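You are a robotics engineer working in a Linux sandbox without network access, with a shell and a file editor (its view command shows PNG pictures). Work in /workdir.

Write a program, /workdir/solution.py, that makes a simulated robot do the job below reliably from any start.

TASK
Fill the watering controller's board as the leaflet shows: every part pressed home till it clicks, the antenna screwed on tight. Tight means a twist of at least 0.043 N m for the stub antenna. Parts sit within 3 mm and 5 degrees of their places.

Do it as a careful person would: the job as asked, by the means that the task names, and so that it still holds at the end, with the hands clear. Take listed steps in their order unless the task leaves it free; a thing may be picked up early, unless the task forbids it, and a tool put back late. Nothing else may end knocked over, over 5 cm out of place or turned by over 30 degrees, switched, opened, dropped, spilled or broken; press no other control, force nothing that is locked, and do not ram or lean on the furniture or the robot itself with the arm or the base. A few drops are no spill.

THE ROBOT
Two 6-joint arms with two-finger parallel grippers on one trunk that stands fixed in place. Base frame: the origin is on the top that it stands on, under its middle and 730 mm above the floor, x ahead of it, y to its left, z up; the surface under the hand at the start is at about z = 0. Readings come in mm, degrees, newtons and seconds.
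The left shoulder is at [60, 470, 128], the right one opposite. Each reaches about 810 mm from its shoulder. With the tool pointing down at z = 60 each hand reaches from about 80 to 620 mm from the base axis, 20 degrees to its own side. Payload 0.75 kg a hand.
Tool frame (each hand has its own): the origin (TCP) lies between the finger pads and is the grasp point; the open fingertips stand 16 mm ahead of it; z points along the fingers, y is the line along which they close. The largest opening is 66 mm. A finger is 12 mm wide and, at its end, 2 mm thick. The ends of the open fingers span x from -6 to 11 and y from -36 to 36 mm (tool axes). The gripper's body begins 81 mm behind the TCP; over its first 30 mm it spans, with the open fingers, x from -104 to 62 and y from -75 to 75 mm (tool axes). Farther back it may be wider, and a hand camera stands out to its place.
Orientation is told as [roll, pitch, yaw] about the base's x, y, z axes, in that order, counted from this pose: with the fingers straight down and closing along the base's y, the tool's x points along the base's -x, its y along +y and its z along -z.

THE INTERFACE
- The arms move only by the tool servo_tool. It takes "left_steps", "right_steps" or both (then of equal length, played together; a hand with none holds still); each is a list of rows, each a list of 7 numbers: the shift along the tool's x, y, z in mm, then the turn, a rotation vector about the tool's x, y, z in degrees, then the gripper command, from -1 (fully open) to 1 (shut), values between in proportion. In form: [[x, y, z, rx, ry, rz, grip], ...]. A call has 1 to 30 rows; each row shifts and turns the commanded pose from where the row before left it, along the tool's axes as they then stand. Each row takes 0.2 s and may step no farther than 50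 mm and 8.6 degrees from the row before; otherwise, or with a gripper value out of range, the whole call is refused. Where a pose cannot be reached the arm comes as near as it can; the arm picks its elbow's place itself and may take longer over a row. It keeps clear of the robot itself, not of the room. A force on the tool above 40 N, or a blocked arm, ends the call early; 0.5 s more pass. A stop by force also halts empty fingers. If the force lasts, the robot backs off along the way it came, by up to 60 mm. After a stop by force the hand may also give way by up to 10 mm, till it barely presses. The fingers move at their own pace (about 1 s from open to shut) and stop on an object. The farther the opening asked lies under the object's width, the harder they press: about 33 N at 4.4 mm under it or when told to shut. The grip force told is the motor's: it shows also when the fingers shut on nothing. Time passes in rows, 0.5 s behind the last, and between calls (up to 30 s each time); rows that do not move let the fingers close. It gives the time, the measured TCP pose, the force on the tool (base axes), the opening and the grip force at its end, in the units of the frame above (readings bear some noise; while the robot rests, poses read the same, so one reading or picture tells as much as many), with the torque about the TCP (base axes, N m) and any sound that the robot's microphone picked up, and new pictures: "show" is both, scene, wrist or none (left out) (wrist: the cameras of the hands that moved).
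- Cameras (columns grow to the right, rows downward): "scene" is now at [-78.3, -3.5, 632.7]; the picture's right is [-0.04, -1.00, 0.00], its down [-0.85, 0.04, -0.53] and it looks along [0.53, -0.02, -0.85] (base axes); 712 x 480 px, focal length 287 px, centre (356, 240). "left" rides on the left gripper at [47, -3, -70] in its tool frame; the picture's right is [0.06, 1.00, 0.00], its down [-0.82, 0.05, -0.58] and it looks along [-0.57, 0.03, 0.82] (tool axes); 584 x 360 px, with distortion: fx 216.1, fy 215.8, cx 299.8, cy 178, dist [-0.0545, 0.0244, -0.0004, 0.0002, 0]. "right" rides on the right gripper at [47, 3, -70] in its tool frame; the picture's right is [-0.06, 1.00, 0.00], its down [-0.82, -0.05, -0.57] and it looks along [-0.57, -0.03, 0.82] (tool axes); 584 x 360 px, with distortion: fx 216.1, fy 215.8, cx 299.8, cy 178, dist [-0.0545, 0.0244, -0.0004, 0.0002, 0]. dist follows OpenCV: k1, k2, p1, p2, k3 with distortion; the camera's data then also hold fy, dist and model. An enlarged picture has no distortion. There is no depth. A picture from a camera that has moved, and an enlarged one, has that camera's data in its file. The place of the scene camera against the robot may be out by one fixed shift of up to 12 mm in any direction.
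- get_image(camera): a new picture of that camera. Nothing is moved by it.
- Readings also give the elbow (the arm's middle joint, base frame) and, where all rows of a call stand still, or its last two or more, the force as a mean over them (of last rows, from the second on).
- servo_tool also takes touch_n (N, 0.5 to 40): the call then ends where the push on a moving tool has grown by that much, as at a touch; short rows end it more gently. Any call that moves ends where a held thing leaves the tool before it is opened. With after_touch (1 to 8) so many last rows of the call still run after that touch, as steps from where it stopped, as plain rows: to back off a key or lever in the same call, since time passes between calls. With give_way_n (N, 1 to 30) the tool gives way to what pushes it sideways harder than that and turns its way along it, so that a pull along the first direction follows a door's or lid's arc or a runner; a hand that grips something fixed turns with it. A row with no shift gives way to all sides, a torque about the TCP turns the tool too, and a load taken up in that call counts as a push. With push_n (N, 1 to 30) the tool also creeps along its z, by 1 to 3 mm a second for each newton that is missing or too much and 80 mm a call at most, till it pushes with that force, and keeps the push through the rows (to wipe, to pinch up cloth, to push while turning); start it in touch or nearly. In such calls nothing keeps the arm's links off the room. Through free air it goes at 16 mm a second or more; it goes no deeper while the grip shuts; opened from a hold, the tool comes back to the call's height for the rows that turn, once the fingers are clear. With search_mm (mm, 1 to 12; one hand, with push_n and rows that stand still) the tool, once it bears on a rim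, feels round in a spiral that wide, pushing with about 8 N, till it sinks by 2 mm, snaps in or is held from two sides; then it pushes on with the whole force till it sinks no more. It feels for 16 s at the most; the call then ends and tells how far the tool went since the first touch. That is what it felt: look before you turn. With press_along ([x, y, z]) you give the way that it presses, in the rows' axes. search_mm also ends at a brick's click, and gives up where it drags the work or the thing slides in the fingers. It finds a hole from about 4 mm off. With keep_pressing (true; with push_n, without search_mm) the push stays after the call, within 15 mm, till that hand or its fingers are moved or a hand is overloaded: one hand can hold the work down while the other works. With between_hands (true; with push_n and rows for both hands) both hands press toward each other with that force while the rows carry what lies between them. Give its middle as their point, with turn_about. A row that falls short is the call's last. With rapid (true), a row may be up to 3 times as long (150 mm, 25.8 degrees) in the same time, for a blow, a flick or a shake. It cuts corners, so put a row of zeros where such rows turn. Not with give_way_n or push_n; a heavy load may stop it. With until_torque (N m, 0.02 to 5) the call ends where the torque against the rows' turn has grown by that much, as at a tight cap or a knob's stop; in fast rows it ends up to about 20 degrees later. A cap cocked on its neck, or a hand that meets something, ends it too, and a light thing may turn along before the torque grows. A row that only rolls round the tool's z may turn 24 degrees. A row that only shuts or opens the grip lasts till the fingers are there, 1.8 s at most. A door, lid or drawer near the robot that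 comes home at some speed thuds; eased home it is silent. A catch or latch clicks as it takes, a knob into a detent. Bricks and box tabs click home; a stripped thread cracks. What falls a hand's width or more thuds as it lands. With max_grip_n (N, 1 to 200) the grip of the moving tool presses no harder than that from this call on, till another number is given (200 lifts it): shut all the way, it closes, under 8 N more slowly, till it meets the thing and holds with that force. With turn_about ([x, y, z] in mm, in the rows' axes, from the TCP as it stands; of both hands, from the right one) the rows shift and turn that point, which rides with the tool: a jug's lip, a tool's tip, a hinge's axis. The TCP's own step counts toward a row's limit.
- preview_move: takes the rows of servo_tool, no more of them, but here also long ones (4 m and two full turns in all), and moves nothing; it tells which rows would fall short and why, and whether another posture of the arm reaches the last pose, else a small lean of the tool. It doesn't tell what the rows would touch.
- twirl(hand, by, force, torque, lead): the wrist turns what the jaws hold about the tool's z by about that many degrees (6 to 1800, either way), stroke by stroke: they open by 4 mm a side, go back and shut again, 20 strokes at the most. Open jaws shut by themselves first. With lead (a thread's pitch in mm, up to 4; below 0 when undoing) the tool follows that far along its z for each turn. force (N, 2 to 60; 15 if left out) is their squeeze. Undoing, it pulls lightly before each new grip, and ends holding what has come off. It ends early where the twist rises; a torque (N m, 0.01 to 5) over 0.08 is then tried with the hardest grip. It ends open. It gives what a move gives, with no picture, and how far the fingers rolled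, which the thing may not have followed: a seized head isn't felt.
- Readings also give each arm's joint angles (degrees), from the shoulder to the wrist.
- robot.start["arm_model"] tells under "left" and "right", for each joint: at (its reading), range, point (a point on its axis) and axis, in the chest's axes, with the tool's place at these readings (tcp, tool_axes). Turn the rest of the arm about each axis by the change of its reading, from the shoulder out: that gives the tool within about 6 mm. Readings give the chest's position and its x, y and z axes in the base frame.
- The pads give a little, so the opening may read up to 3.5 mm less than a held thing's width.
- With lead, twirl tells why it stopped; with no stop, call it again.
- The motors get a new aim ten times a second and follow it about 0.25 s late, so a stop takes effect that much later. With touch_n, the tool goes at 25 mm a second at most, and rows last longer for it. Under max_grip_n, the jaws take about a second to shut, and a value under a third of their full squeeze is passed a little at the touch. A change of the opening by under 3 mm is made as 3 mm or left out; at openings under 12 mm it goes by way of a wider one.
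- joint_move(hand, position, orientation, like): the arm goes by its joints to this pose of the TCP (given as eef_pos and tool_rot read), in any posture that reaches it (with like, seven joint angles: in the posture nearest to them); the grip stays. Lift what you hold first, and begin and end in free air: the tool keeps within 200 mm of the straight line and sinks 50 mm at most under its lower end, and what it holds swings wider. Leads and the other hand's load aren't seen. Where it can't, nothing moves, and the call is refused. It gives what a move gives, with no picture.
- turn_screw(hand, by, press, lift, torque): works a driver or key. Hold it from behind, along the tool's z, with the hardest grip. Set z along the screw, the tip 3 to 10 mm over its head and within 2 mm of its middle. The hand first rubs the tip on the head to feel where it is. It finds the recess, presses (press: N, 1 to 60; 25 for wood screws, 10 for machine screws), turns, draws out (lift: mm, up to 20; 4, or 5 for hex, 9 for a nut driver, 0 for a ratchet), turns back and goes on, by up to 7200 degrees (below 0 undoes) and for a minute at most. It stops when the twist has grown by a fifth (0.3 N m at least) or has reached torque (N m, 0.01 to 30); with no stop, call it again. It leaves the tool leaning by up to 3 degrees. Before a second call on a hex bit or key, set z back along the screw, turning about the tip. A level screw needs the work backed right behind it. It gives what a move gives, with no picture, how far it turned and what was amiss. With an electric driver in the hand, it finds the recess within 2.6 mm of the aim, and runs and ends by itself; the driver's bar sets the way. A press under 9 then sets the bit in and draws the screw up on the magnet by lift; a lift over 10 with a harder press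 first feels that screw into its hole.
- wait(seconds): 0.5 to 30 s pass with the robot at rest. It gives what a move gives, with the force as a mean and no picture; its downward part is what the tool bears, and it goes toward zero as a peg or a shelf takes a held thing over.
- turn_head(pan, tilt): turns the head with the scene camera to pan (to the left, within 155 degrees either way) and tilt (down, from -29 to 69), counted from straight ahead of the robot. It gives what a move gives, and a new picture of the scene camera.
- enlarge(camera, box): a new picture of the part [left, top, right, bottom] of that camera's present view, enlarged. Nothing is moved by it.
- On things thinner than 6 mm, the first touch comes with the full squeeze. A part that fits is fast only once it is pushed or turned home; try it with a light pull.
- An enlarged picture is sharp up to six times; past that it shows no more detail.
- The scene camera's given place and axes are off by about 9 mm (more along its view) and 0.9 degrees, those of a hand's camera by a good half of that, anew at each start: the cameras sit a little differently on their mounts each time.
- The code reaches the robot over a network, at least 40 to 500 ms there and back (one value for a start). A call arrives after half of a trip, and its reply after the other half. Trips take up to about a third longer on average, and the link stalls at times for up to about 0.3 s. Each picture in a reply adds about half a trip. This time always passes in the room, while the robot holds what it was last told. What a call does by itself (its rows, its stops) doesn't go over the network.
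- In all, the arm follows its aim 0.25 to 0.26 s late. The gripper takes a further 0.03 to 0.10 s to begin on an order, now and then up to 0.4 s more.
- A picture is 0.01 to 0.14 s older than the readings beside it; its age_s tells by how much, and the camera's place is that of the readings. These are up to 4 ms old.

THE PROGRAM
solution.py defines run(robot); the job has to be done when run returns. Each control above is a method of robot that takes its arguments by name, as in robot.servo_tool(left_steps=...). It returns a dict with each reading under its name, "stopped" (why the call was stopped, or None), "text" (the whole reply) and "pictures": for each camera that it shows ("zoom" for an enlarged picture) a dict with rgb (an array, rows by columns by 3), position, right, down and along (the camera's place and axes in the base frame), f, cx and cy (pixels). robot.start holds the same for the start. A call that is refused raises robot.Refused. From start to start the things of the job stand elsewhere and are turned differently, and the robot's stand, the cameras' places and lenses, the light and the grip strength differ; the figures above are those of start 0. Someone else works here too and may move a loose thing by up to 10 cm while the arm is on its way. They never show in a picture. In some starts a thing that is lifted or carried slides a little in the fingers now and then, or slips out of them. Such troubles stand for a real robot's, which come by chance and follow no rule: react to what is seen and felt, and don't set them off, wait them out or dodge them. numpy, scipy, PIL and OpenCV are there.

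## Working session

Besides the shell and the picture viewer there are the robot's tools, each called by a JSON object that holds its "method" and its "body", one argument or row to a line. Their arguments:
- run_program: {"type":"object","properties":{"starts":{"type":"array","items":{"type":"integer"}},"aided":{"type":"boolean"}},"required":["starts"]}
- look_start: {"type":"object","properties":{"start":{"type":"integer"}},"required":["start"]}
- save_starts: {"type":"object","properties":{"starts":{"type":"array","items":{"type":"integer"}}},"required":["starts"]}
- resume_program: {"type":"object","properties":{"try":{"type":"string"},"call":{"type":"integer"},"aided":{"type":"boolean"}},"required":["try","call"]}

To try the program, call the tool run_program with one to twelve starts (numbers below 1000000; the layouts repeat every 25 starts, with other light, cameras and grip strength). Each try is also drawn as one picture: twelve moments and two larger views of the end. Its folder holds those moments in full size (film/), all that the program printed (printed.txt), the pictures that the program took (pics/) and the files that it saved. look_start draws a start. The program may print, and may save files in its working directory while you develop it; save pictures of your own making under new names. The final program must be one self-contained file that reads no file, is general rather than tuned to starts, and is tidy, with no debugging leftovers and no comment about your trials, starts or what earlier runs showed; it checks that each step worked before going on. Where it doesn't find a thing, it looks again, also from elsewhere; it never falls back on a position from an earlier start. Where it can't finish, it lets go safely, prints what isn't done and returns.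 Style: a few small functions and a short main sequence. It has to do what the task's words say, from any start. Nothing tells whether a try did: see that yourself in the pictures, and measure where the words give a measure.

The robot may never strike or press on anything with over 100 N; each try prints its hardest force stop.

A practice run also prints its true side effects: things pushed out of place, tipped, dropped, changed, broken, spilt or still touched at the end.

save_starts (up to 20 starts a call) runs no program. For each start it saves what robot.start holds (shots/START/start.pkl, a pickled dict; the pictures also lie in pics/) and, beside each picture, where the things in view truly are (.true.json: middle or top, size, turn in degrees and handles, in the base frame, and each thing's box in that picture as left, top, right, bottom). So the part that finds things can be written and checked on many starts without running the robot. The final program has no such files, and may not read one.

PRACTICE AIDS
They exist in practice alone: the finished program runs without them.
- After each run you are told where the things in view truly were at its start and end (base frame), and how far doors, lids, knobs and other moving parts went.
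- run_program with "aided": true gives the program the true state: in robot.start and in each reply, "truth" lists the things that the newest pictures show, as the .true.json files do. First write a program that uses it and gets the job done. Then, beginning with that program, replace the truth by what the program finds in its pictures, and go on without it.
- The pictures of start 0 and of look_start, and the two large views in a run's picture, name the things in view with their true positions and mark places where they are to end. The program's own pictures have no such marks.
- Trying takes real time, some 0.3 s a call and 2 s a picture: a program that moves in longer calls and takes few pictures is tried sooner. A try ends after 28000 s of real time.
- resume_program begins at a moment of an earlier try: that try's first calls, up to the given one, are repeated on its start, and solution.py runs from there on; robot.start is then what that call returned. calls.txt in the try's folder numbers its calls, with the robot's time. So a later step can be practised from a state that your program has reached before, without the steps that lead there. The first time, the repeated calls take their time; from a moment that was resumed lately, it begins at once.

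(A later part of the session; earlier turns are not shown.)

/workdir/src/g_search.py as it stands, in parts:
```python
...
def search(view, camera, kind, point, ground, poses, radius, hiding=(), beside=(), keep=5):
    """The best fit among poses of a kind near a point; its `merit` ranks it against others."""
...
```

```bash
cd /workdir; cat > tmp/home_stats.py <<'E'
import re,glob,sys,numpy as np,collections
np.set_printoptions(precision=1,suppress=True,linewidth=200)
D=collections.defaultdict(list)
for d in sorted(glob.glob('runs/'+sys.argv[1])):
    for l in open(d+'/log.txt'):
        if '=====' in l: name=l.split('===== ')[1][:4]
        if ' gripped ' in l: tot=np.zeros(3); pk=[]
        v=lambda: np.array(re.search(r'\[(.*?)\]',l)[1].split(),float)
        if ' held ' in l and '[' in l and 'reply' not in l and 'TROUBLE' not in l: tot=tot+v()[:3]
        if ' peck ' in l: pk.append(float(re.findall(r'\[(.*?)\]',l)[1].split()[2]))
        if ' home ' in l: D[name].append((tot@[.46,0,-.89],pk[-1],v()[2],len(pk),d[-2:]))
for n,x in D.items():
    a=np.array([r[:4] for r in x]); print(n,len(a),'toward cam',a[:,0].mean().round(1),a[:,0].std().round(1),'peck z',a[:,1].mean().round(1),a[:,1].std().round(1),a[:,1].max(),'home z',a[:,2].mean().round(1),a[:,2].std().round(1),a[:,2].min(),'pecks',np.bincount(a[:,3].astype(int))[1:],'corr',np.corrcoef(a[:,0],a[:,2])[0,1].round(2))
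print([(round(r[0],1),r[2],r[4]) for r in D['fuse']])
E
python tmp/home_stats.py '024_*'
```

```text
term 39 toward cam 1.1 1.1 peck z 2.2 0.8 3.6 home z 0.6 0.6 -0.6 pecks [39] corr 0.65
fuse 9 toward cam 1.4 0.5 peck z 3.9 1.2 4.8 home z 0.4 0.6 -0.5 pecks [9] corr 0.21
rela 40 toward cam 0.5 0.6 peck z 2.3 0.6 3.7 home z 0.6 0.4 -0.3 pecks [39  1] corr 0.36
wire 9 toward cam 0.3 0.6 peck z 2.7 0.5 3.5 home z 0.8 0.2 0.4 pecks [8 1] corr 0.29
powe 10 toward cam 0.7 0.8 peck z 2.3 0.9 3.5 home z 0.6 0.4 0.0 pecks [10] corr 0.5
soil 10 toward cam 1.0 0.9 peck z 2.6 0.8 3.8 home z 1.3 0.8 0.0 pecks [9 1] corr 0.57
cloc 10 toward cam 0.4 0.6 peck z 2.3 0.7 3.5 home z 0.5 0.4 -0.2 pecks [10] corr -0.03
main 10 toward cam 0.4 0.7 peck z 2.2 0.6 3.2 home z 0.4 0.2 0.1 pecks [10] corr 0.41
alar 10 toward cam 0.8 0.5 peck z 3.0 0.7 4.0 home z 0.9 0.4 0.1 pecks [10] corr 0.44
disp 10 toward cam 0.7 0.3 peck z 2.4 1.0 3.9 home z 0.2 0.4 -0.2 pecks [9 1] corr 0.12
knob 20 toward cam -0.4 1.0 peck z 3.5 1.6 5.2 home z -2.1 0.6 -3.2 pecks [19  1] corr 0.39
[(np.float64(0.8), np.float64(0.3), '50'), (np.float64(1.6), np.float64(0.7), '57'), (np.float64(1.9), np.float64(-0.1), '60'), (np.float64(2.1), np.float64(-0.5), '67'), (np.float64(1.4), np.float64(0.2), '68'), (np.float64(2.3), np.float64(2.0), '70'), (np.float64(0.9), np.float64(0.6), '72'), (np.float64(1.1), np.float64(0.4), '74'), (np.float64(0.9), np.float64(0.3), '87')]
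```

```bash
cd /workdir; wc -l src/*; ls runs | tail -20
```

```text
  166 src/a_geom.py
  144 src/b_shapes.py
  284 src/c_vision.py
   94 src/d_kine.py
  203 src/e_robot.py
  105 src/f_calibrate.py
  150 src/g_search.py
  184 src/h_plan.py
  142 src/i_bench.py
  226 src/j_work.py
  203 src/k_seat.py
 1901 total
022_start30
022_start5
022_start53
022_start80
023_start57
023_start60
023_start65
023_start83
023_start87
023_start88
024_start50
024_start57
024_start59
024_start60
024_start67
024_start68
024_start70
024_start72
024_start74
024_start87
```

```bash
cd /workdir; cat src/a_geom.py src/b_shapes.py src/c_vision.py
```

```text
"""Fill the watering controller's board in the leaflet's order.

Every thing is described by a few convex solids. Pictures are fitted to these shapes,
which gives each pose against the camera; grips and moves are planned on the same
shapes. Lengths are in mm, poses are 4 x 4 matrices, and a_b is the pose of b in a.
"""
import contextlib
import functools
import itertools
import re
from dataclasses import dataclass, field, replace

import cv2
import numpy as np
from numpy.linalg import inv, norm
from scipy.optimize import least_squares
from scipy.spatial import ConvexHull
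from scipy.spatial.transform import Rotation


# ---------------------------------------------------------------- poses

UP = np.array([0, 0, 1.0])


def pose(at=(0, 0, 0), turn=np.eye(3)):
    T = np.eye(4)
    T[:3, :3], T[:3, 3] = turn, at
    return T


def rot(vector):
    """Rotation matrix of a rotation vector in degrees."""
    return cv2.Rodrigues(np.radians(np.array(vector, float)))[0]


def rotvec(R):
    return Rotation.from_matrix(R[:3, :3]).as_rotvec(degrees=True)


def apply(T, points):
    return np.asarray(points, float) @ T[:3, :3].T + T[:3, 3]


def shifted(T, by):
    return pose(T[:3, 3] + by, T[:3, :3])


def offset(A, B):
    """The shift and the turn that take pose B to pose A."""
    return np.r_[A[:3, 3] - B[:3, 3], rotvec(A[:3, :3] @ B[:3, :3].T)]


def nudged(T, by):
    return pose(T[:3, 3] + by[:3], rot(by[3:]) @ T[:3, :3])


def apart(A, B):
    """Distance and angle between two poses."""
    return norm(offset(A, B).reshape(2, 3), axis=1)


def unit(v):
    return v / np.maximum(norm(v, axis=-1, keepdims=True), 1e-9)


def turn_onto(a, b):
    """The smallest rotation that takes direction a to direction b."""
    axis = np.cross(a, b)
    angle = np.degrees(np.arctan2(norm(axis), np.dot(a, b)))
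    return rot(angle * (unit(axis) if norm(axis) > 1e-6 else np.array([1.0, 0, 0])))


def squared(T):
    """The pose of a round thing with its x axis level, as its turn about its own axis is of no account."""
    across = unit(np.cross(UP, T[:3, 2]) if abs(T[2, 2]) < 0.98 else np.cross([0, 1, 0], T[:3, 2]))
    return pose(T[:3, 3], np.c_[across, np.cross(T[:3, 2], across), T[:3, 2]])


def sigmoid(x):
    return 0.5 + 0.5 * np.tanh(0.5 * x)


# ---------------------------------------------------------------- solids

class Solid:
    """The convex hull of some corners, in one colour. Marks along its edges serve the fits."""

    def __init__(self, corners, colour, marked=True):
        self.corners, self.colour, self.marked = np.array(corners, float), colour, marked
        hull = ConvexHull(self.corners)
        self.planes, face = np.unique(hull.equations.round(5) + 0.0, axis=0, return_inverse=True)
        edges = [(*np.delete(hull.simplices[i], k), face[i], face[j])
                 for i, near in enumerate(hull.neighbors) for k, j in enumerate(near)
                 if i < j and face[i] != face[j]]
        self.ends, sides = np.array(edges)[:, :2], np.array(edges)[:, 2:]
        self.sides = self.planes[sides, :3]
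        self.middle = (self.corners.min(0) + self.corners.max(0)) / 2
        self.radius = norm(self.corners - self.middle, axis=1).max()

    def moved(self, T):
        other = object.__new__(Solid)
        other.__dict__.update(self.__dict__)
        normals = self.planes[:, :3] @ T[:3, :3].T
        other.planes = np.c_[normals, self.planes[:, 3] - normals @ T[:3, 3]]
        other.corners, other.middle = apply(T, self.corners), apply(T, self.middle)
        other.sides = self.sides @ T[:3, :3].T
        return other

    def marks(self, spacing):
        """Points along the edges: the edge of each and the share of the way along it."""
        length = norm(self.corners[self.ends[:, 1]] - self.corners[self.ends[:, 0]], axis=1)
        count = np.maximum(np.round(length / spacing).astype(int), 1)
        edge = np.repeat(np.arange(len(count)), count)
        return edge, (np.arange(count.sum()) - (np.cumsum(count) - count)[edge] + 0.5) / count[edge]

    def along(self, edge, share):
        a, b = self.corners[self.ends[edge, 0]], self.corners[self.ends[edge, 1]]
        return a + (b - a) * share[:, None], b - a

    def distance(self, points):
        """Signed distance of points from the solid (a lower bound near its corners)."""
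        return (points @ self.planes[:, :3].T + self.planes[:, 3]).max(-1)


def prism(outline, z0, z1, colour, marked=True):
    return Solid([(x, y, z) for z in (z0, z1) for x, y in outline], colour, marked)


def box(x, y, width, depth, z0, z1, colour, corner=0.0, marked=True):
    """A box around (x, y); its upright edges may be rounded with the radius `corner`."""
    outline = []
    for k, (sx, sy) in enumerate(((1, 1), (-1, 1), (-1, -1), (1, -1))):
        for angle in np.radians(90 * k + np.array([0, 30, 60, 90] if corner else [0])):
            outline.append((x + sx * (width / 2 - corner) + corner * np.cos(angle),
                            y + sy * (depth / 2 - corner) + corner * np.sin(angle)))
    return prism(outline, z0, z1, colour, marked)


def disc(x, y, across, z0, z1, colour, marked=True):
    angles = np.radians(np.arange(0, 360, 15))
    radius = across / 2 * 1.005
    return prism(np.c_[x + radius * np.cos(angles), y + radius * np.sin(angles)], z0, z1, colour, marked)


def edge_points(solids, spacing):
    return np.vstack([s.along(*s.marks(spacing))[0] for s in solids] + [s.corners for s in solids])


def moved(solids, T):
    return [s.moved(T) for s in solids]


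def cast(solids, eye, rays):
    """For unit rays from the eye: the solid that each meets first (or -1) and how far off."""
    first, depth = np.full(len(rays), -1), np.full(len(rays), np.inf)
    for k, s in enumerate(solids):
        to = s.middle - eye
        near = np.flatnonzero(rays @ to > np.sqrt(max(to @ to - s.radius ** 2, 0)) - 1e-6)
        if len(near):
            slope = s.planes[:, :3] @ rays[near].T + 1e-12
            reach = -(s.planes[:, :3] @ eye + s.planes[:, 3])[:, None] / slope
            enter = np.where(slope < 0, reach, 0).max(0)
            hit = (enter < np.where(slope > 0, reach, np.inf).min(0)) & (enter < depth[near])
            first[near[hit]], depth[near[hit]] = k, enter[hit]
    return first, depth


# ---------------------------------------------------------------- the kit

# Tinted surfaces: hue, least strength, spread of hue.
HUES = {'red': (20, 0.5, 20), 'blue': (-102, 0.45, 25), 'indigo': (-80, 0.4, 38), 'green': (162, 0.4, 22),
        'purple': (-65, 0.25, 24), 'yellow': (75, 0.5, 14), 'teal': (-145, 0.35, 22), 'orange': (50, 0.65, 15),
        'pink': (-2, 0.3, 20), 'board': (180, 0.25, 30), 'brass': (65, 0.4, 20)}
# Grey surfaces: range of brightness, most tinge, and how well any tone may suit them in glare.
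GREYS = {'black': (-9, -0.55, 0.55, 0), 'dark': (-9, -0.2, 0.45, 0), 'light': (-0.3, 9, 0.3, 0.1),
         'bright': (0.1, 9, 0.35, 0.3), 'grey': (-9, 9, 0.35, 0), 'gloss': (-9, -0.4, 0.3, 0.4),
         'steel': (-0.8, 9, 0.5, 0.5), 'screen': (-9, -0.4, 9, 0.5), 'any': (-9, 9, 9, 1)}
FINISHES = {'ribbed': 1, 'smooth': -1}  # grey surfaces told by their fine detail

BOARD_TOP, MAT_TOP = 24.0, 11.0
PLUG = 8.0  # height of a plug, which is also how deep it goes home
DECK = 9.6  # top of a module's circuit board


def resting_poses(solids):
    """The poses in which a shape lies on level ground at z = 0, each with its tipping angle."""
    corners = np.vstack([s.corners for s in solids if np.ptp(s.corners, axis=0).min() > 0.5])
    weight = np.average([s.middle for s in solids], 0, [ConvexHull(s.corners).volume for s in solids])
    rests = []
    for plane in Solid(corners, 'any').planes:
        T = pose(-plane[3] * UP, turn_onto(plane[:3], -UP))
        points, centre = apply(T, corners), apply(T, weight)
        foot = points[points[:, 2] < 0.02, :2] - centre[:2]
        if np.linalg.svd(foot - foot.mean(0))[1][-1] > 0.5:
            margin = np.degrees(np.arctan2(-ConvexHull(foot).equations[:, 2].max(), centre[2]))
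            if margin > 3:
                rests.append((T, margin))
    return sorted(rests, key=lambda rest: -rest[0][2, 2])


@dataclass
class Kind:
    """A kind of part. Its frame has z up from the plug's tip, and is the board's once seated."""
    solids: list
    holds: list  # the solids that may be gripped, first the one by which it is pressed home
    seats: list
    outline: tuple
    sockets: list
    colour: str
    depth: float = PLUG  # how far it goes down from where it meets its socket
    sits: float = 0.0  # height over the board once it is home
    round: bool = False
    turns: tuple = (0,)  # the turns about its z in which it is the same to its socket
    upright: int = 50  # how far the hand may lean against it while pressing it home

    def __post_init__(self):
        self.handle, self.corners = self.holds[0], np.vstack([s.corners for s in self.solids])
        self.middle = (self.corners.min(0) + self.corners.max(0)) / 2
        self.radius = norm(self.corners - self.middle, axis=1).max()
        self.skin = edge_points(self.solids, 4)
        self.swivels = len(self.handle.corners) == len(KNOB.corners) and not self.round  # held by a round piece
        self.bulk = [s for s in self.solids if np.ptp(s.corners[:, :2], axis=0).min() > 0.5]  # without side markings
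        self.rests = resting_poses(self.solids)
        if self.round:
            self.rests = list({round(T[2, 2], 1): (squared(T), margin) for T, margin in self.rests}.values())


def module(size, colour, pins, seats, handle, *others):
    """A circuit board with a plug under each end; `pins` counts their columns, near end first."""
    plugs, sockets = [], []
    for side, count in zip((-1, 1), pins):
        offset, length = side * (max(size) / 2 - 5.5), count * 2.54 + 0.3
        x, y, w, d = (0, offset, length, 5.1) if size[1] > size[0] else (offset, 0, 5.1, length)
        plugs.append(box(x, y, w, d, 0, PLUG, 'black'))
        sockets.append(box(x, y, w + 4.2, d + 4.2, 0, 8.2, 'black'))
    solids = [box(0, 0, *size, PLUG, DECK, colour, 1.5), handle, *others, *plugs]
    core = box(*handle.middle[:2] / 2, 4, 4, PLUG, max(s.corners[:, 2].max() for s in solids), colour)
    return Kind(solids, [handle, solids[0], core], seats, np.add(size, 1.6), sockets, colour)


def block(body, plug, colour, socket, seats, outline, *others):
    """A plain body on one plug. It can also be taken lengthwise, by its top and its plug's tip."""
    handle, core = box(0, 0, *body, plug[2], 21, colour, 1.0), box(0, 0, *plug[:2], 0, 21, colour)
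    return Kind([handle, box(0, 0, *plug[:2], 0, plug[2], colour), *others], [handle, core], seats, outline,
                [box(0, 0, plug[0] + 4.3, plug[1] + 4.3, 0, plug[2] + 0.2, socket)], colour, plug[2], turns=(0, 180))


def label(x, y, width, depth):
    return box(x, y, width, depth, DECK, DECK + 0.02, 'any', marked=False)


def lid(x, y, width, depth, top):
    return box(x, y, width, depth, top - 0.05, top + 0.02, 'bright', 1.2, marked=False)


COLUMNS = (-112, -68, -24, 20)
KNOB, SLEEVE = disc(0, 0, 18.2, 0, 16, 'ribbed'), disc(0, 0, 12.6, 13, 30, 'dark')
KINDS = {
    'terminal block': block((20, 12), (18, 9, 8), 'green', 'green', [(x, 72) for x in COLUMNS], (23.6, 14.6),
                            *(box(x, y, 3.5, 0.1, 10.6, 14.5, 'dark') for x in (-6, 0, 6) for y in (-6, 6)),
                            *(disc(x, 0, 4.2, 21, 21.05, 'steel', False) for x in (-6, 0, 6))),
    'fuse': block((26, 12), (24, 10, 9), 'pink', 'black', [(64, 72)], (29.6, 15.6)),
    'relay': module((26, 46), 'red', (3, 6), [(x, 26) for x in COLUMNS],
                    box(0, 2, 15.5, 19, DECK, 23.6, 'indigo'), label(0, -19, 19, 5)),
    'wireless board': module((26, 48), 'gloss', (5, 2), [(108, 24)],
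                             box(0, 4, 17, 22, DECK, 17.6, 'steel', 1.2), lid(0, 4, 17, 22, 17.6),
                             label(0, -20, 14, 5)),
    'power module': module((24, 42), 'yellow', (7, 4), [(64, 26)], box(0, 1, 16, 16, DECK, 22.6, 'black'),
                           disc(-5, 15, 7, DECK, 19.4, 'blue'), disc(5, 15, 7, DECK, 19.4, 'blue')),
    'soil board': module((22, 34), 'light', (2, 5), [(-17, -50)], box(0, 6, 10, 10, DECK, 18.6, 'blue'),
                         box(0, -5.4, 5, 5, DECK, 10.8, 'black')),
    'clock board': module((26, 38), 'blue', (5, 3), [(-60, -50)], disc(0, 4, 23, DECK, 15.1, 'black'),
                          disc(0, 4, 20, 15.1, 17.5, 'any'), label(0, -15, 21, 5)),
    'main controller': module((34, 60), 'purple', (7, 10), [(-108, -46)],
                              box(0, 4, 20, 22, DECK, 17.6, 'steel', 1.2), lid(0, 4, 20, 22, 17.6),
                              box(0, 25, 9, 7.5, DECK, 12.8, 'grey', 1.2)),
    'alarm': module((32, 22), 'orange', (3, 2), [(104, -27)], disc(0, 2.5, 14.9, DECK, 18.4, 'screen'),
                    label(0, -7.5, 20, 4)),
    'display': module((46, 38), 'teal', (5, 9), [(36, -50)], box(0, 2.5, 40, 27, DECK, 16.2, 'screen')),
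    'knob': Kind([KNOB, disc(0, 0, 18.2, 16, 16.02, 'grey', False), disc(0, 0, 12, 16, 16.04, 'smooth', False),
                  disc(0, 0, 18.2, -0.02, 0, 'grey', False), disc(0, 0, 6.5, -0.04, 0, 'dark')],
                 [KNOB], [(82, -68), (118, -68)], (17.6, 17.6),
                 [box(0, 0, 13, 13, 0, 6.5, 'light'), disc(0, 0, 5.8, 6.5, 16.7, 'light')], 'ribbed', 9.2, 7.5, True,
                 (0, 90, 180, 270), 20),
    'antenna': Kind([disc(0, 0, 15.8, 0, 13, 'brass'), SLEEVE, disc(0, 0, 8.6, 30, 62, 'dark')], [SLEEVE], [(108, 73)],
                    (15.6, 15.6), [disc(0, 0, 9.4, 0, 7, 'brass', False), disc(0, 0, 6.3, 7, 14, 'brass', False)],
                    'black', 7, 7, True, (0, 90, 180, 270), 0),
}


def board_solids():
    """The empty carrier board; its frame lies on the green face, x right and y away from the robot."""
    solids = [box(0, 0, 270, 184, -1.6, 0, 'board', 4), box(0, 0, 286, 200, -11.6, -7.6, 'any', 10, False)]
    for kind in KINDS.values():
        w, d = kind.outline
        for x, y in kind.seats:
            solids += moved(kind.sockets, pose((x, y, 0)))
            for side in (-1, 1):
                solids += [box(x + side * w / 2, y, 0.02, d, 0, 0.01, 'line'),
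                           box(x, y + side * d / 2, w, 0.02, 0, 0.01, 'line')]
    return solids


BOARD = board_solids()
MAT = [box(0, 0, 800, 320, -MAT_TOP, 0, 'any')]
HOLDER = [box(0, 0, 44, 44, 0, 4, 'dark', 3), box(0, 0, 33.5, 33.5, 4, 14, 'dark')]
IN_HOLDER = pose((0, 0, 4))
KINDS['holder'] = Kind(HOLDER + moved(KINDS['antenna'].solids, IN_HOLDER), HOLDER, [], (), [], 'dark')
KINDS['holder'].rests = KINDS['holder'].rests[:1]


# ---------------------------------------------------------------- pictures

CONTRAST = np.float32([0.6, 0.6, 1, 0, 0])  # how much each of a pixel's tones counts toward an edge
GRAZING = 0.35  # cosine under which a face may mirror the room and lose its own colour


class View:
    """A picture without distortion, its colours balanced so that the bench is a grey of 1."""

    def __init__(self, picture, grey):
        self.picture, self.grey = picture, grey
        self.f, self.centre = picture['f'], np.array([picture['cx'] - 0.5, picture['cy'] - 0.5])
        self.rgb = picture['rgb'].astype(np.float32) / np.float32(grey)
        self.size = np.array(self.rgb.shape[1::-1])
        self.rough = roughness(self.rgb)
        self.glare = cv2.GaussianBlur(sigmoid((np.float32(picture['rgb'].max(2)) - 243) / 4), (0, 0), 0.7)
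        self.tones = self.softened(0.7)

    def softened(self, blur):
        return np.dstack([tones(cv2.GaussianBlur(self.rgb, (0, 0), blur)), self.rough, self.glare])

    def around(self, point, radius):
        """The part of the picture near a point, balanced on the bench right there."""
        low, high = (np.clip(self.pixels(point) + way * radius * self.f / point[2], 10 + 10 * way,
                             self.size - 10 + 10 * way).astype(int) for way in (-1, 1))
        rgb = self.picture['rgb'][low[1]:high[1], low[0]:high[0]]
        cx, cy = self.centre + 0.5 - low
        return View(dict(self.picture, rgb=rgb, cx=cx, cy=cy), bench_grey(rgb, self.grey))

    def pixels(self, points):
        points = np.asarray(points, float)
        return self.centre + self.f * points[..., :2] / np.maximum(points[..., 2:], 1)

    def rays(self, pixels):
        flat = (np.asarray(pixels, float) - self.centre) / self.f
        return unit(np.concatenate([flat, np.ones_like(flat[..., :1])], -1))

    def shows(self, pixels, margin=0):
        return ((pixels >= margin) & (pixels <= self.size - 1 - margin)).all(-1)


def sampled(image, pixels):
    return cv2.remap(image, np.float32(pixels), None, cv2.INTER_LINEAR, borderMode=cv2.BORDER_REPLICATE)


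def camera_pose(picture):
    axes = np.c_[picture['right'], picture['down'], picture['along']]
    return pose(picture['position'], Rotation.from_matrix(axes).as_matrix())


def tones(rgb):
    """Two chroma values and the logarithm of the brightness."""
    r, g, b = np.moveaxis(np.float32(rgb), -1, 0)
    level = (r + g + b) / 3 + 0.12
    return np.stack([(r - g) / level, (r + g - 2 * b) / (np.float32(1.732) * level), np.log(level / 1.12)], -1)


def roughness(rgb):
    """The strength of fine detail, as a multiple of the picture's grain."""
    light = np.log(rgb.mean(2) + np.float32(0.12))
    detail = cv2.GaussianBlur(light, (0, 0), 0.6) - cv2.GaussianBlur(light, (0, 0), 1.6)
    strength = cv2.GaussianBlur(abs(detail), (0, 0), 1.8)
    return strength / max(np.percentile(strength[::3, ::3], 25), 0.002)


def bench_grey(rgb, usual=None):
    """The colour of the plain surfaces in a picture; the usual one where there are too few."""
    pixels = np.float32(rgb[::3, ::3]).reshape(-1, 3) + 1
    balanced = pixels if usual is None else pixels / usual
    level = balanced.mean(1)
    plain = (np.ptp(balanced, axis=1) < 0.4 * level) & (level > np.percentile(level, 35))
    return np.median(pixels[plain], axis=0) if usual is None or plain.mean() > 0.25 else usual


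def likeness(tone, colour):
    """How well these tones suit a surface of that colour, from 0 to 1, in shade or glare."""
    strength, light = np.hypot(tone[..., 0], tone[..., 1]), tone[..., 2]
    if colour in FINISHES:
        return sigmoid(FINISHES[colour] * (tone[..., 3] - 2.8) / 0.4) * sigmoid((0.35 - strength) / 0.05)
    if colour in GREYS:
        low, high, tinge, least = GREYS[colour]
        like = sigmoid((light - low) / 0.1) * sigmoid((high - light) / 0.1) * sigmoid((tinge - strength) / 0.05)
        return np.maximum(like, least * sigmoid((max(tinge, 0.3) - strength) / 0.05))
    hue, weakest, spread = HUES[colour]
    weakest = np.maximum(weakest * np.exp(-1.6 * np.maximum(light + 0.5, 0)), 0.13)
    off = (np.degrees(np.arctan2(tone[..., 1], tone[..., 0])) - hue + 180) % 360 - 180
    return sigmoid((strength - weakest) / (0.2 * weakest)) * np.exp(-0.5 * (off / (spread + 35 * tone[..., 4])) ** 4)


# ---------------------------------------------------------------- fitting shapes to edges

@dataclass
class Edges:
    """Marks on a shape's visible edges, and the evidence for an edge on a line across each."""
    points: np.ndarray
    pixels: np.ndarray
    normals: np.ndarray
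    evidence: np.ndarray
    weight: np.ndarray


def visible_marks(view, solids, cam_thing, hiding, spacing):
    """Marks on the edges that the camera sees, with the solids on their inner and outer side."""
    eye, found = inv(cam_thing)[:3, 3], []
    for k, s in enumerate(solids):
        middle = apply(cam_thing, s.middle)
        if s.marked and view.shows(view.pixels(middle), -1.5 * view.f * s.radius / max(middle[2], 1)):
            gap = spacing * norm(middle) / view.f
            edge, share = s.marks(gap)
            points, way = s.along(edge, share)
            facing = np.sort((s.sides[edge] * unit(eye - points)[:, None]).sum(2), axis=1)
            sharp = (s.sides[edge].prod(1).sum(1) < 0.5) & (s.colour != 'line')
            keep = (facing[:, 1] > 0) & (sharp | (facing[:, 0] <= 0))
            faint = sharp & (facing[:, 1] < GRAZING)
            weight = np.minimum(norm(way, axis=1) / gap, 1) * np.where(faint, np.maximum(facing[:, 1], 0.1), 1)
            grazed = faint | (facing[:, 0] > 0) & (facing[:, 0] < GRAZING)
            found.append(np.c_[points, way, s.sides[edge].sum(1), weight, np.full(len(edge), k), grazed][keep])
    found = np.vstack(found) if found else np.zeros((0, 12))
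    found = found[view.shows(view.pixels(apply(cam_thing, found[:, :3])), 3)]
    points, way = found[:, :3], unit(found[:, 3:6])
    sight = unit(points - eye)
    out = unit(np.cross(sight, way))
    out *= np.where((out * found[:, 6:9]).sum(1) < 0, -1, 1)[:, None]
    far = norm(points - eye, axis=1)
    everything = solids + moved(hiding, inv(cam_thing))
    aside = out * 1.5 / view.f
    first, depth = cast(everything, eye, np.vstack([sight, unit(sight - aside), unit(sight + aside)]))
    first, depth = first.reshape(3, -1), depth.reshape(3, -1)
    keep = (depth[0] > far - 0.15) & (first[1:] < len(solids)).all(0)
    return found[keep], out[keep], first[1, keep], first[2, keep]


def find_edges(view, solids, cam_thing, hiding, reach, spacing):
    found, out, inner, outer = visible_marks(view, solids, cam_thing, hiding, spacing)
    if len(found) < 8:
        return None
    points = found[:, :3]
    pixels = view.pixels(apply(cam_thing, points))
    tangents = unit(view.pixels(apply(cam_thing, points + 0.1 * unit(found[:, 3:6]))) - pixels)
    normals = tangents[:, ::-1] * [1, -1]
    outward = view.pixels(apply(cam_thing, points + 0.1 * out)) - pixels
    normals *= np.where((normals * outward).sum(1) < 0, -1, 1)[:, None]
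    line = pixels[:, None] + np.arange(-reach - 3, reach + 4)[None, :, None] * normals[:, None]
    tone = sum(sampled(view.tones, line + side * tangents[:, None]) for side in (-1.5, 0, 1.5)) / 3

    def across(values, by):
        return values[:, 3 + by:values.shape[1] - 3 + by]

    def suits(solid_index, by):
        result = np.zeros((len(points), 2 * reach + 1))
        for colour in set(colours[solid_index]) - {None, 'line'}:
            rows = colours[solid_index] == colour
            result[rows] = likeness(across(tone, by)[rows], colour)
        return result

    colours = np.array([s.colour for s in solids] + [None])
    step = norm((across(tone, 1) - across(tone, -1)) * CONTRAST, axis=2)
    excuse = 0.7 * np.maximum(tone[..., 4], found[:, 11:])
    inside = np.maximum(suits(inner, -3), across(excuse, -3))
    outside = np.where(outer[:, None] < 0, 1 - 0.7 * suits(inner, 3), np.maximum(suits(outer, 3), across(excuse, 3)))
    crease = colours[inner] == colours[outer]
    evidence = step / (step + 0.08) * (0.25 + 0.75 * inside) * (0.4 + 0.6 * outside)
    printed = colours[found[:, 10].astype(int)] == 'line'
    light = tone[..., 2]
    ridge = np.maximum(across(light, 0) - np.maximum(across(light, -3), across(light, 3)), 0)
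    evidence[printed] = (ridge / (ridge + 0.25))[printed]
    sharpness = np.where(printed[:, None], across(light, 0), step)
    peak = (sharpness >= np.roll(sharpness, 1, 1)) & (sharpness > np.roll(sharpness, -1, 1))
    before, after = np.roll(sharpness, 1, 1), np.roll(sharpness, -1, 1)
    exact = np.arange(-reach, reach + 1) + np.clip(
        0.5 * (before - after) / np.minimum(before - 2 * sharpness + after, -1e-6), -0.5, 0.5)
    peak[:, [0, -1]] = False
    weight = found[:, 9] * np.where(crease & ~printed, 0.35, 1)
    return Edges(points, pixels, normals, np.stack([evidence * peak * view.shows(across(line, 0)), exact]), weight)


def match_edges(view, edges, cam_thing, blur):
    """For each mark the likeliest edge: the miss in pixels, its trust, and the miss's slopes."""
    points = apply(cam_thing, edges.points)
    miss = edges.evidence[1] - ((view.pixels(points) - edges.pixels) * edges.normals).sum(1)[:, None]
    trust = edges.evidence[0] ** 2 * np.exp(-0.5 * (miss / blur) ** 2)
    rows, best = np.arange(len(points)), trust.argmax(1)
    pull = np.c_[edges.normals, -(edges.normals * points[:, :2]).sum(1) / points[:, 2]] * view.f / points[:, 2:]
    slopes = np.c_[pull, np.radians(np.cross(points - cam_thing[:3, 3], pull))]
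    return miss[rows, best], trust[rows, best] / (trust[rows, best] + 0.04), slopes


@dataclass
class Fit:
    pose: np.ndarray
    score: float = 0.0
    marks: float = 0.0
    spread: np.ndarray = field(default_factory=lambda: 1e4 * np.eye(6))  # covariance of `offset`
    merit: float = 0.0


def doubt(shift, turn, up=UP, height=None, tilt=None):
    """What is known of a pose beforehand: to so many mm and degrees, and better against `up`."""
    along, prior = np.outer(up, up), np.zeros((6, 6))
    prior[:3, :3] = along / (height or shift) ** 2 + (np.eye(3) - along) / shift ** 2
    prior[3:, 3:] = along / turn ** 2 + (np.eye(3) - along) / (tilt or turn) ** 2
    return prior


def fit(view, solids, guess, reach, prior, hiding=(), spacing=7):
    """Refine a pose in the camera's frame; its edges may lie up to `reach` pixels off."""
    T, hiding = guess, list(hiding)
    for reach in [r for r in (reach, reach // 2) if r > 4] + [4, 3]:
        edges = find_edges(view, solids, T, hiding, reach, spacing)
        if edges is None:
            return Fit(guess)
        for blur in np.maximum(reach * np.array([0.6, 0.45, 0.35, 0.25]), 0.8):
            miss, trust, slopes = match_edges(view, edges, T, blur)
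            weight = trust * edges.weight / (1 + (miss / blur) ** 2) / blur ** 2 * 0.25
            normal = slopes.T @ (slopes * weight[:, None]) + prior
            step = np.linalg.solve(normal, slopes.T @ (weight * miss) - prior @ offset(T, guess))
            T = pose(T[:3, 3] + step[:3], rot(step[3:]) @ T[:3, :3])
    trust = match_edges(view, edges, T, 0.8)[1]
    return Fit(T, np.average(trust, weights=edges.weight), edges.weight.sum(), inv(normal))


# ---------------------------------------------------------------- searching

def edge_directions(image, faint):
    """Cosine and sine of twice each edge's direction; edges under `faint` fade out."""
    gx, gy = (np.atleast_3d(cv2.Sobel(image, cv2.CV_32F, *order, scale=0.25)) for order in ((1, 0), (0, 1)))
    xx, yy, xy = (gx * gx).sum(2), (gy * gy).sum(2), (gx * gy).sum(2)
    return (xx - yy) / (xx + yy + faint ** 2), 2 * xy / (xx + yy + faint ** 2)


class Patch:
    """A coarse cut-out of a view, against which a shape is tried in many poses."""

    def __init__(self, view, point, radius, grain=1.0):
        self.view, self.step = view, max(grain * view.f / point[2], 1.0)
        ticks = np.arange(-int(radius / grain), int(radius / grain) + 1) * self.step
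        self.grid = view.pixels(point) + np.stack(np.meshgrid(ticks, ticks), -1)
        self.tones = sampled(view.softened(0.4 * self.step), self.grid)
        self.known = np.float32(view.shows(self.grid))
        self.votes = {}
        self.lines = [line * self.known for line in edge_directions(self.tones * CONTRAST, 0.1)]

    def hide(self, solids):
        first = cast(solids, np.zeros(3), self.view.rays(self.grid).reshape(-1, 3))[0]
        self.known *= first.reshape(self.known.shape) < 0
        self.lines = [line * self.known for line in self.lines]

    def vote(self, colour):
        if colour not in self.votes:
            like = likeness(self.tones, colour)
            common = np.average(like, weights=self.known + 1e-6)
            vote = np.log((0.9 * like + 0.1) / (0.9 * max(common, 0.2) + 0.1))
            self.votes[colour] = np.float32(np.maximum(vote, vote * (1 - 0.9 * self.tones[..., 4])) * self.known)
        return self.votes[colour]

    def scores(self, solids, cam_thing):
        """The shape's score at every shift within the patch, and where in that it stands now."""
        view = self.view
        corners = view.pixels(apply(cam_thing, np.vstack([s.corners for s in solids])))
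        low = np.clip((corners.min(0) - self.grid[0, 0]) / self.step - 1, 0, len(self.grid) - 2).astype(int)
        high = np.clip((corners.max(0) - self.grid[0, 0]) / self.step + 3, low + 2, len(self.grid)).astype(int)
        pixels = self.grid[low[1]:high[1], low[0]:high[0]]
        thing_cam = inv(cam_thing)
        first = cast(solids, thing_cam[:3, 3], view.rays(pixels).reshape(-1, 3) @ thing_cam[:3, :3].T)[0]
        colours = sorted({s.colour for s in solids})
        drawn = np.array([colours.index(s.colour) for s in solids] + [-1])[first].reshape(pixels.shape[:2])
        areas = np.float32(drawn[..., None] == np.arange(len(colours)))
        layers = [(self.vote(c), areas[..., k]) for k, c in enumerate(colours)]
        layers += [(3 * seen, line) for seen, line in zip(self.lines, edge_directions(areas, 0.4))]
        return sum(cv2.matchTemplate(seen, drawing, cv2.TM_CCORR) for seen, drawing in layers), low

    def score(self, solids, cam_thing):
        scores, (column, row) = self.scores(solids, cam_thing)
        return scores[row, column]

    def best_place(self, solids, cam_thing):
        """Slide the shape over the patch: the best score, and the pose carried to that place."""
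        scores, now = self.scores(solids, cam_thing)
        _, score, _, place = cv2.minMaxLoc(scores)
        centre = self.view.pixels(cam_thing[:3, 3])
        swing = turn_onto(*self.view.rays([centre, centre + (place - now) * self.step]))
        return score, pose(turn=swing) @ cam_thing
```

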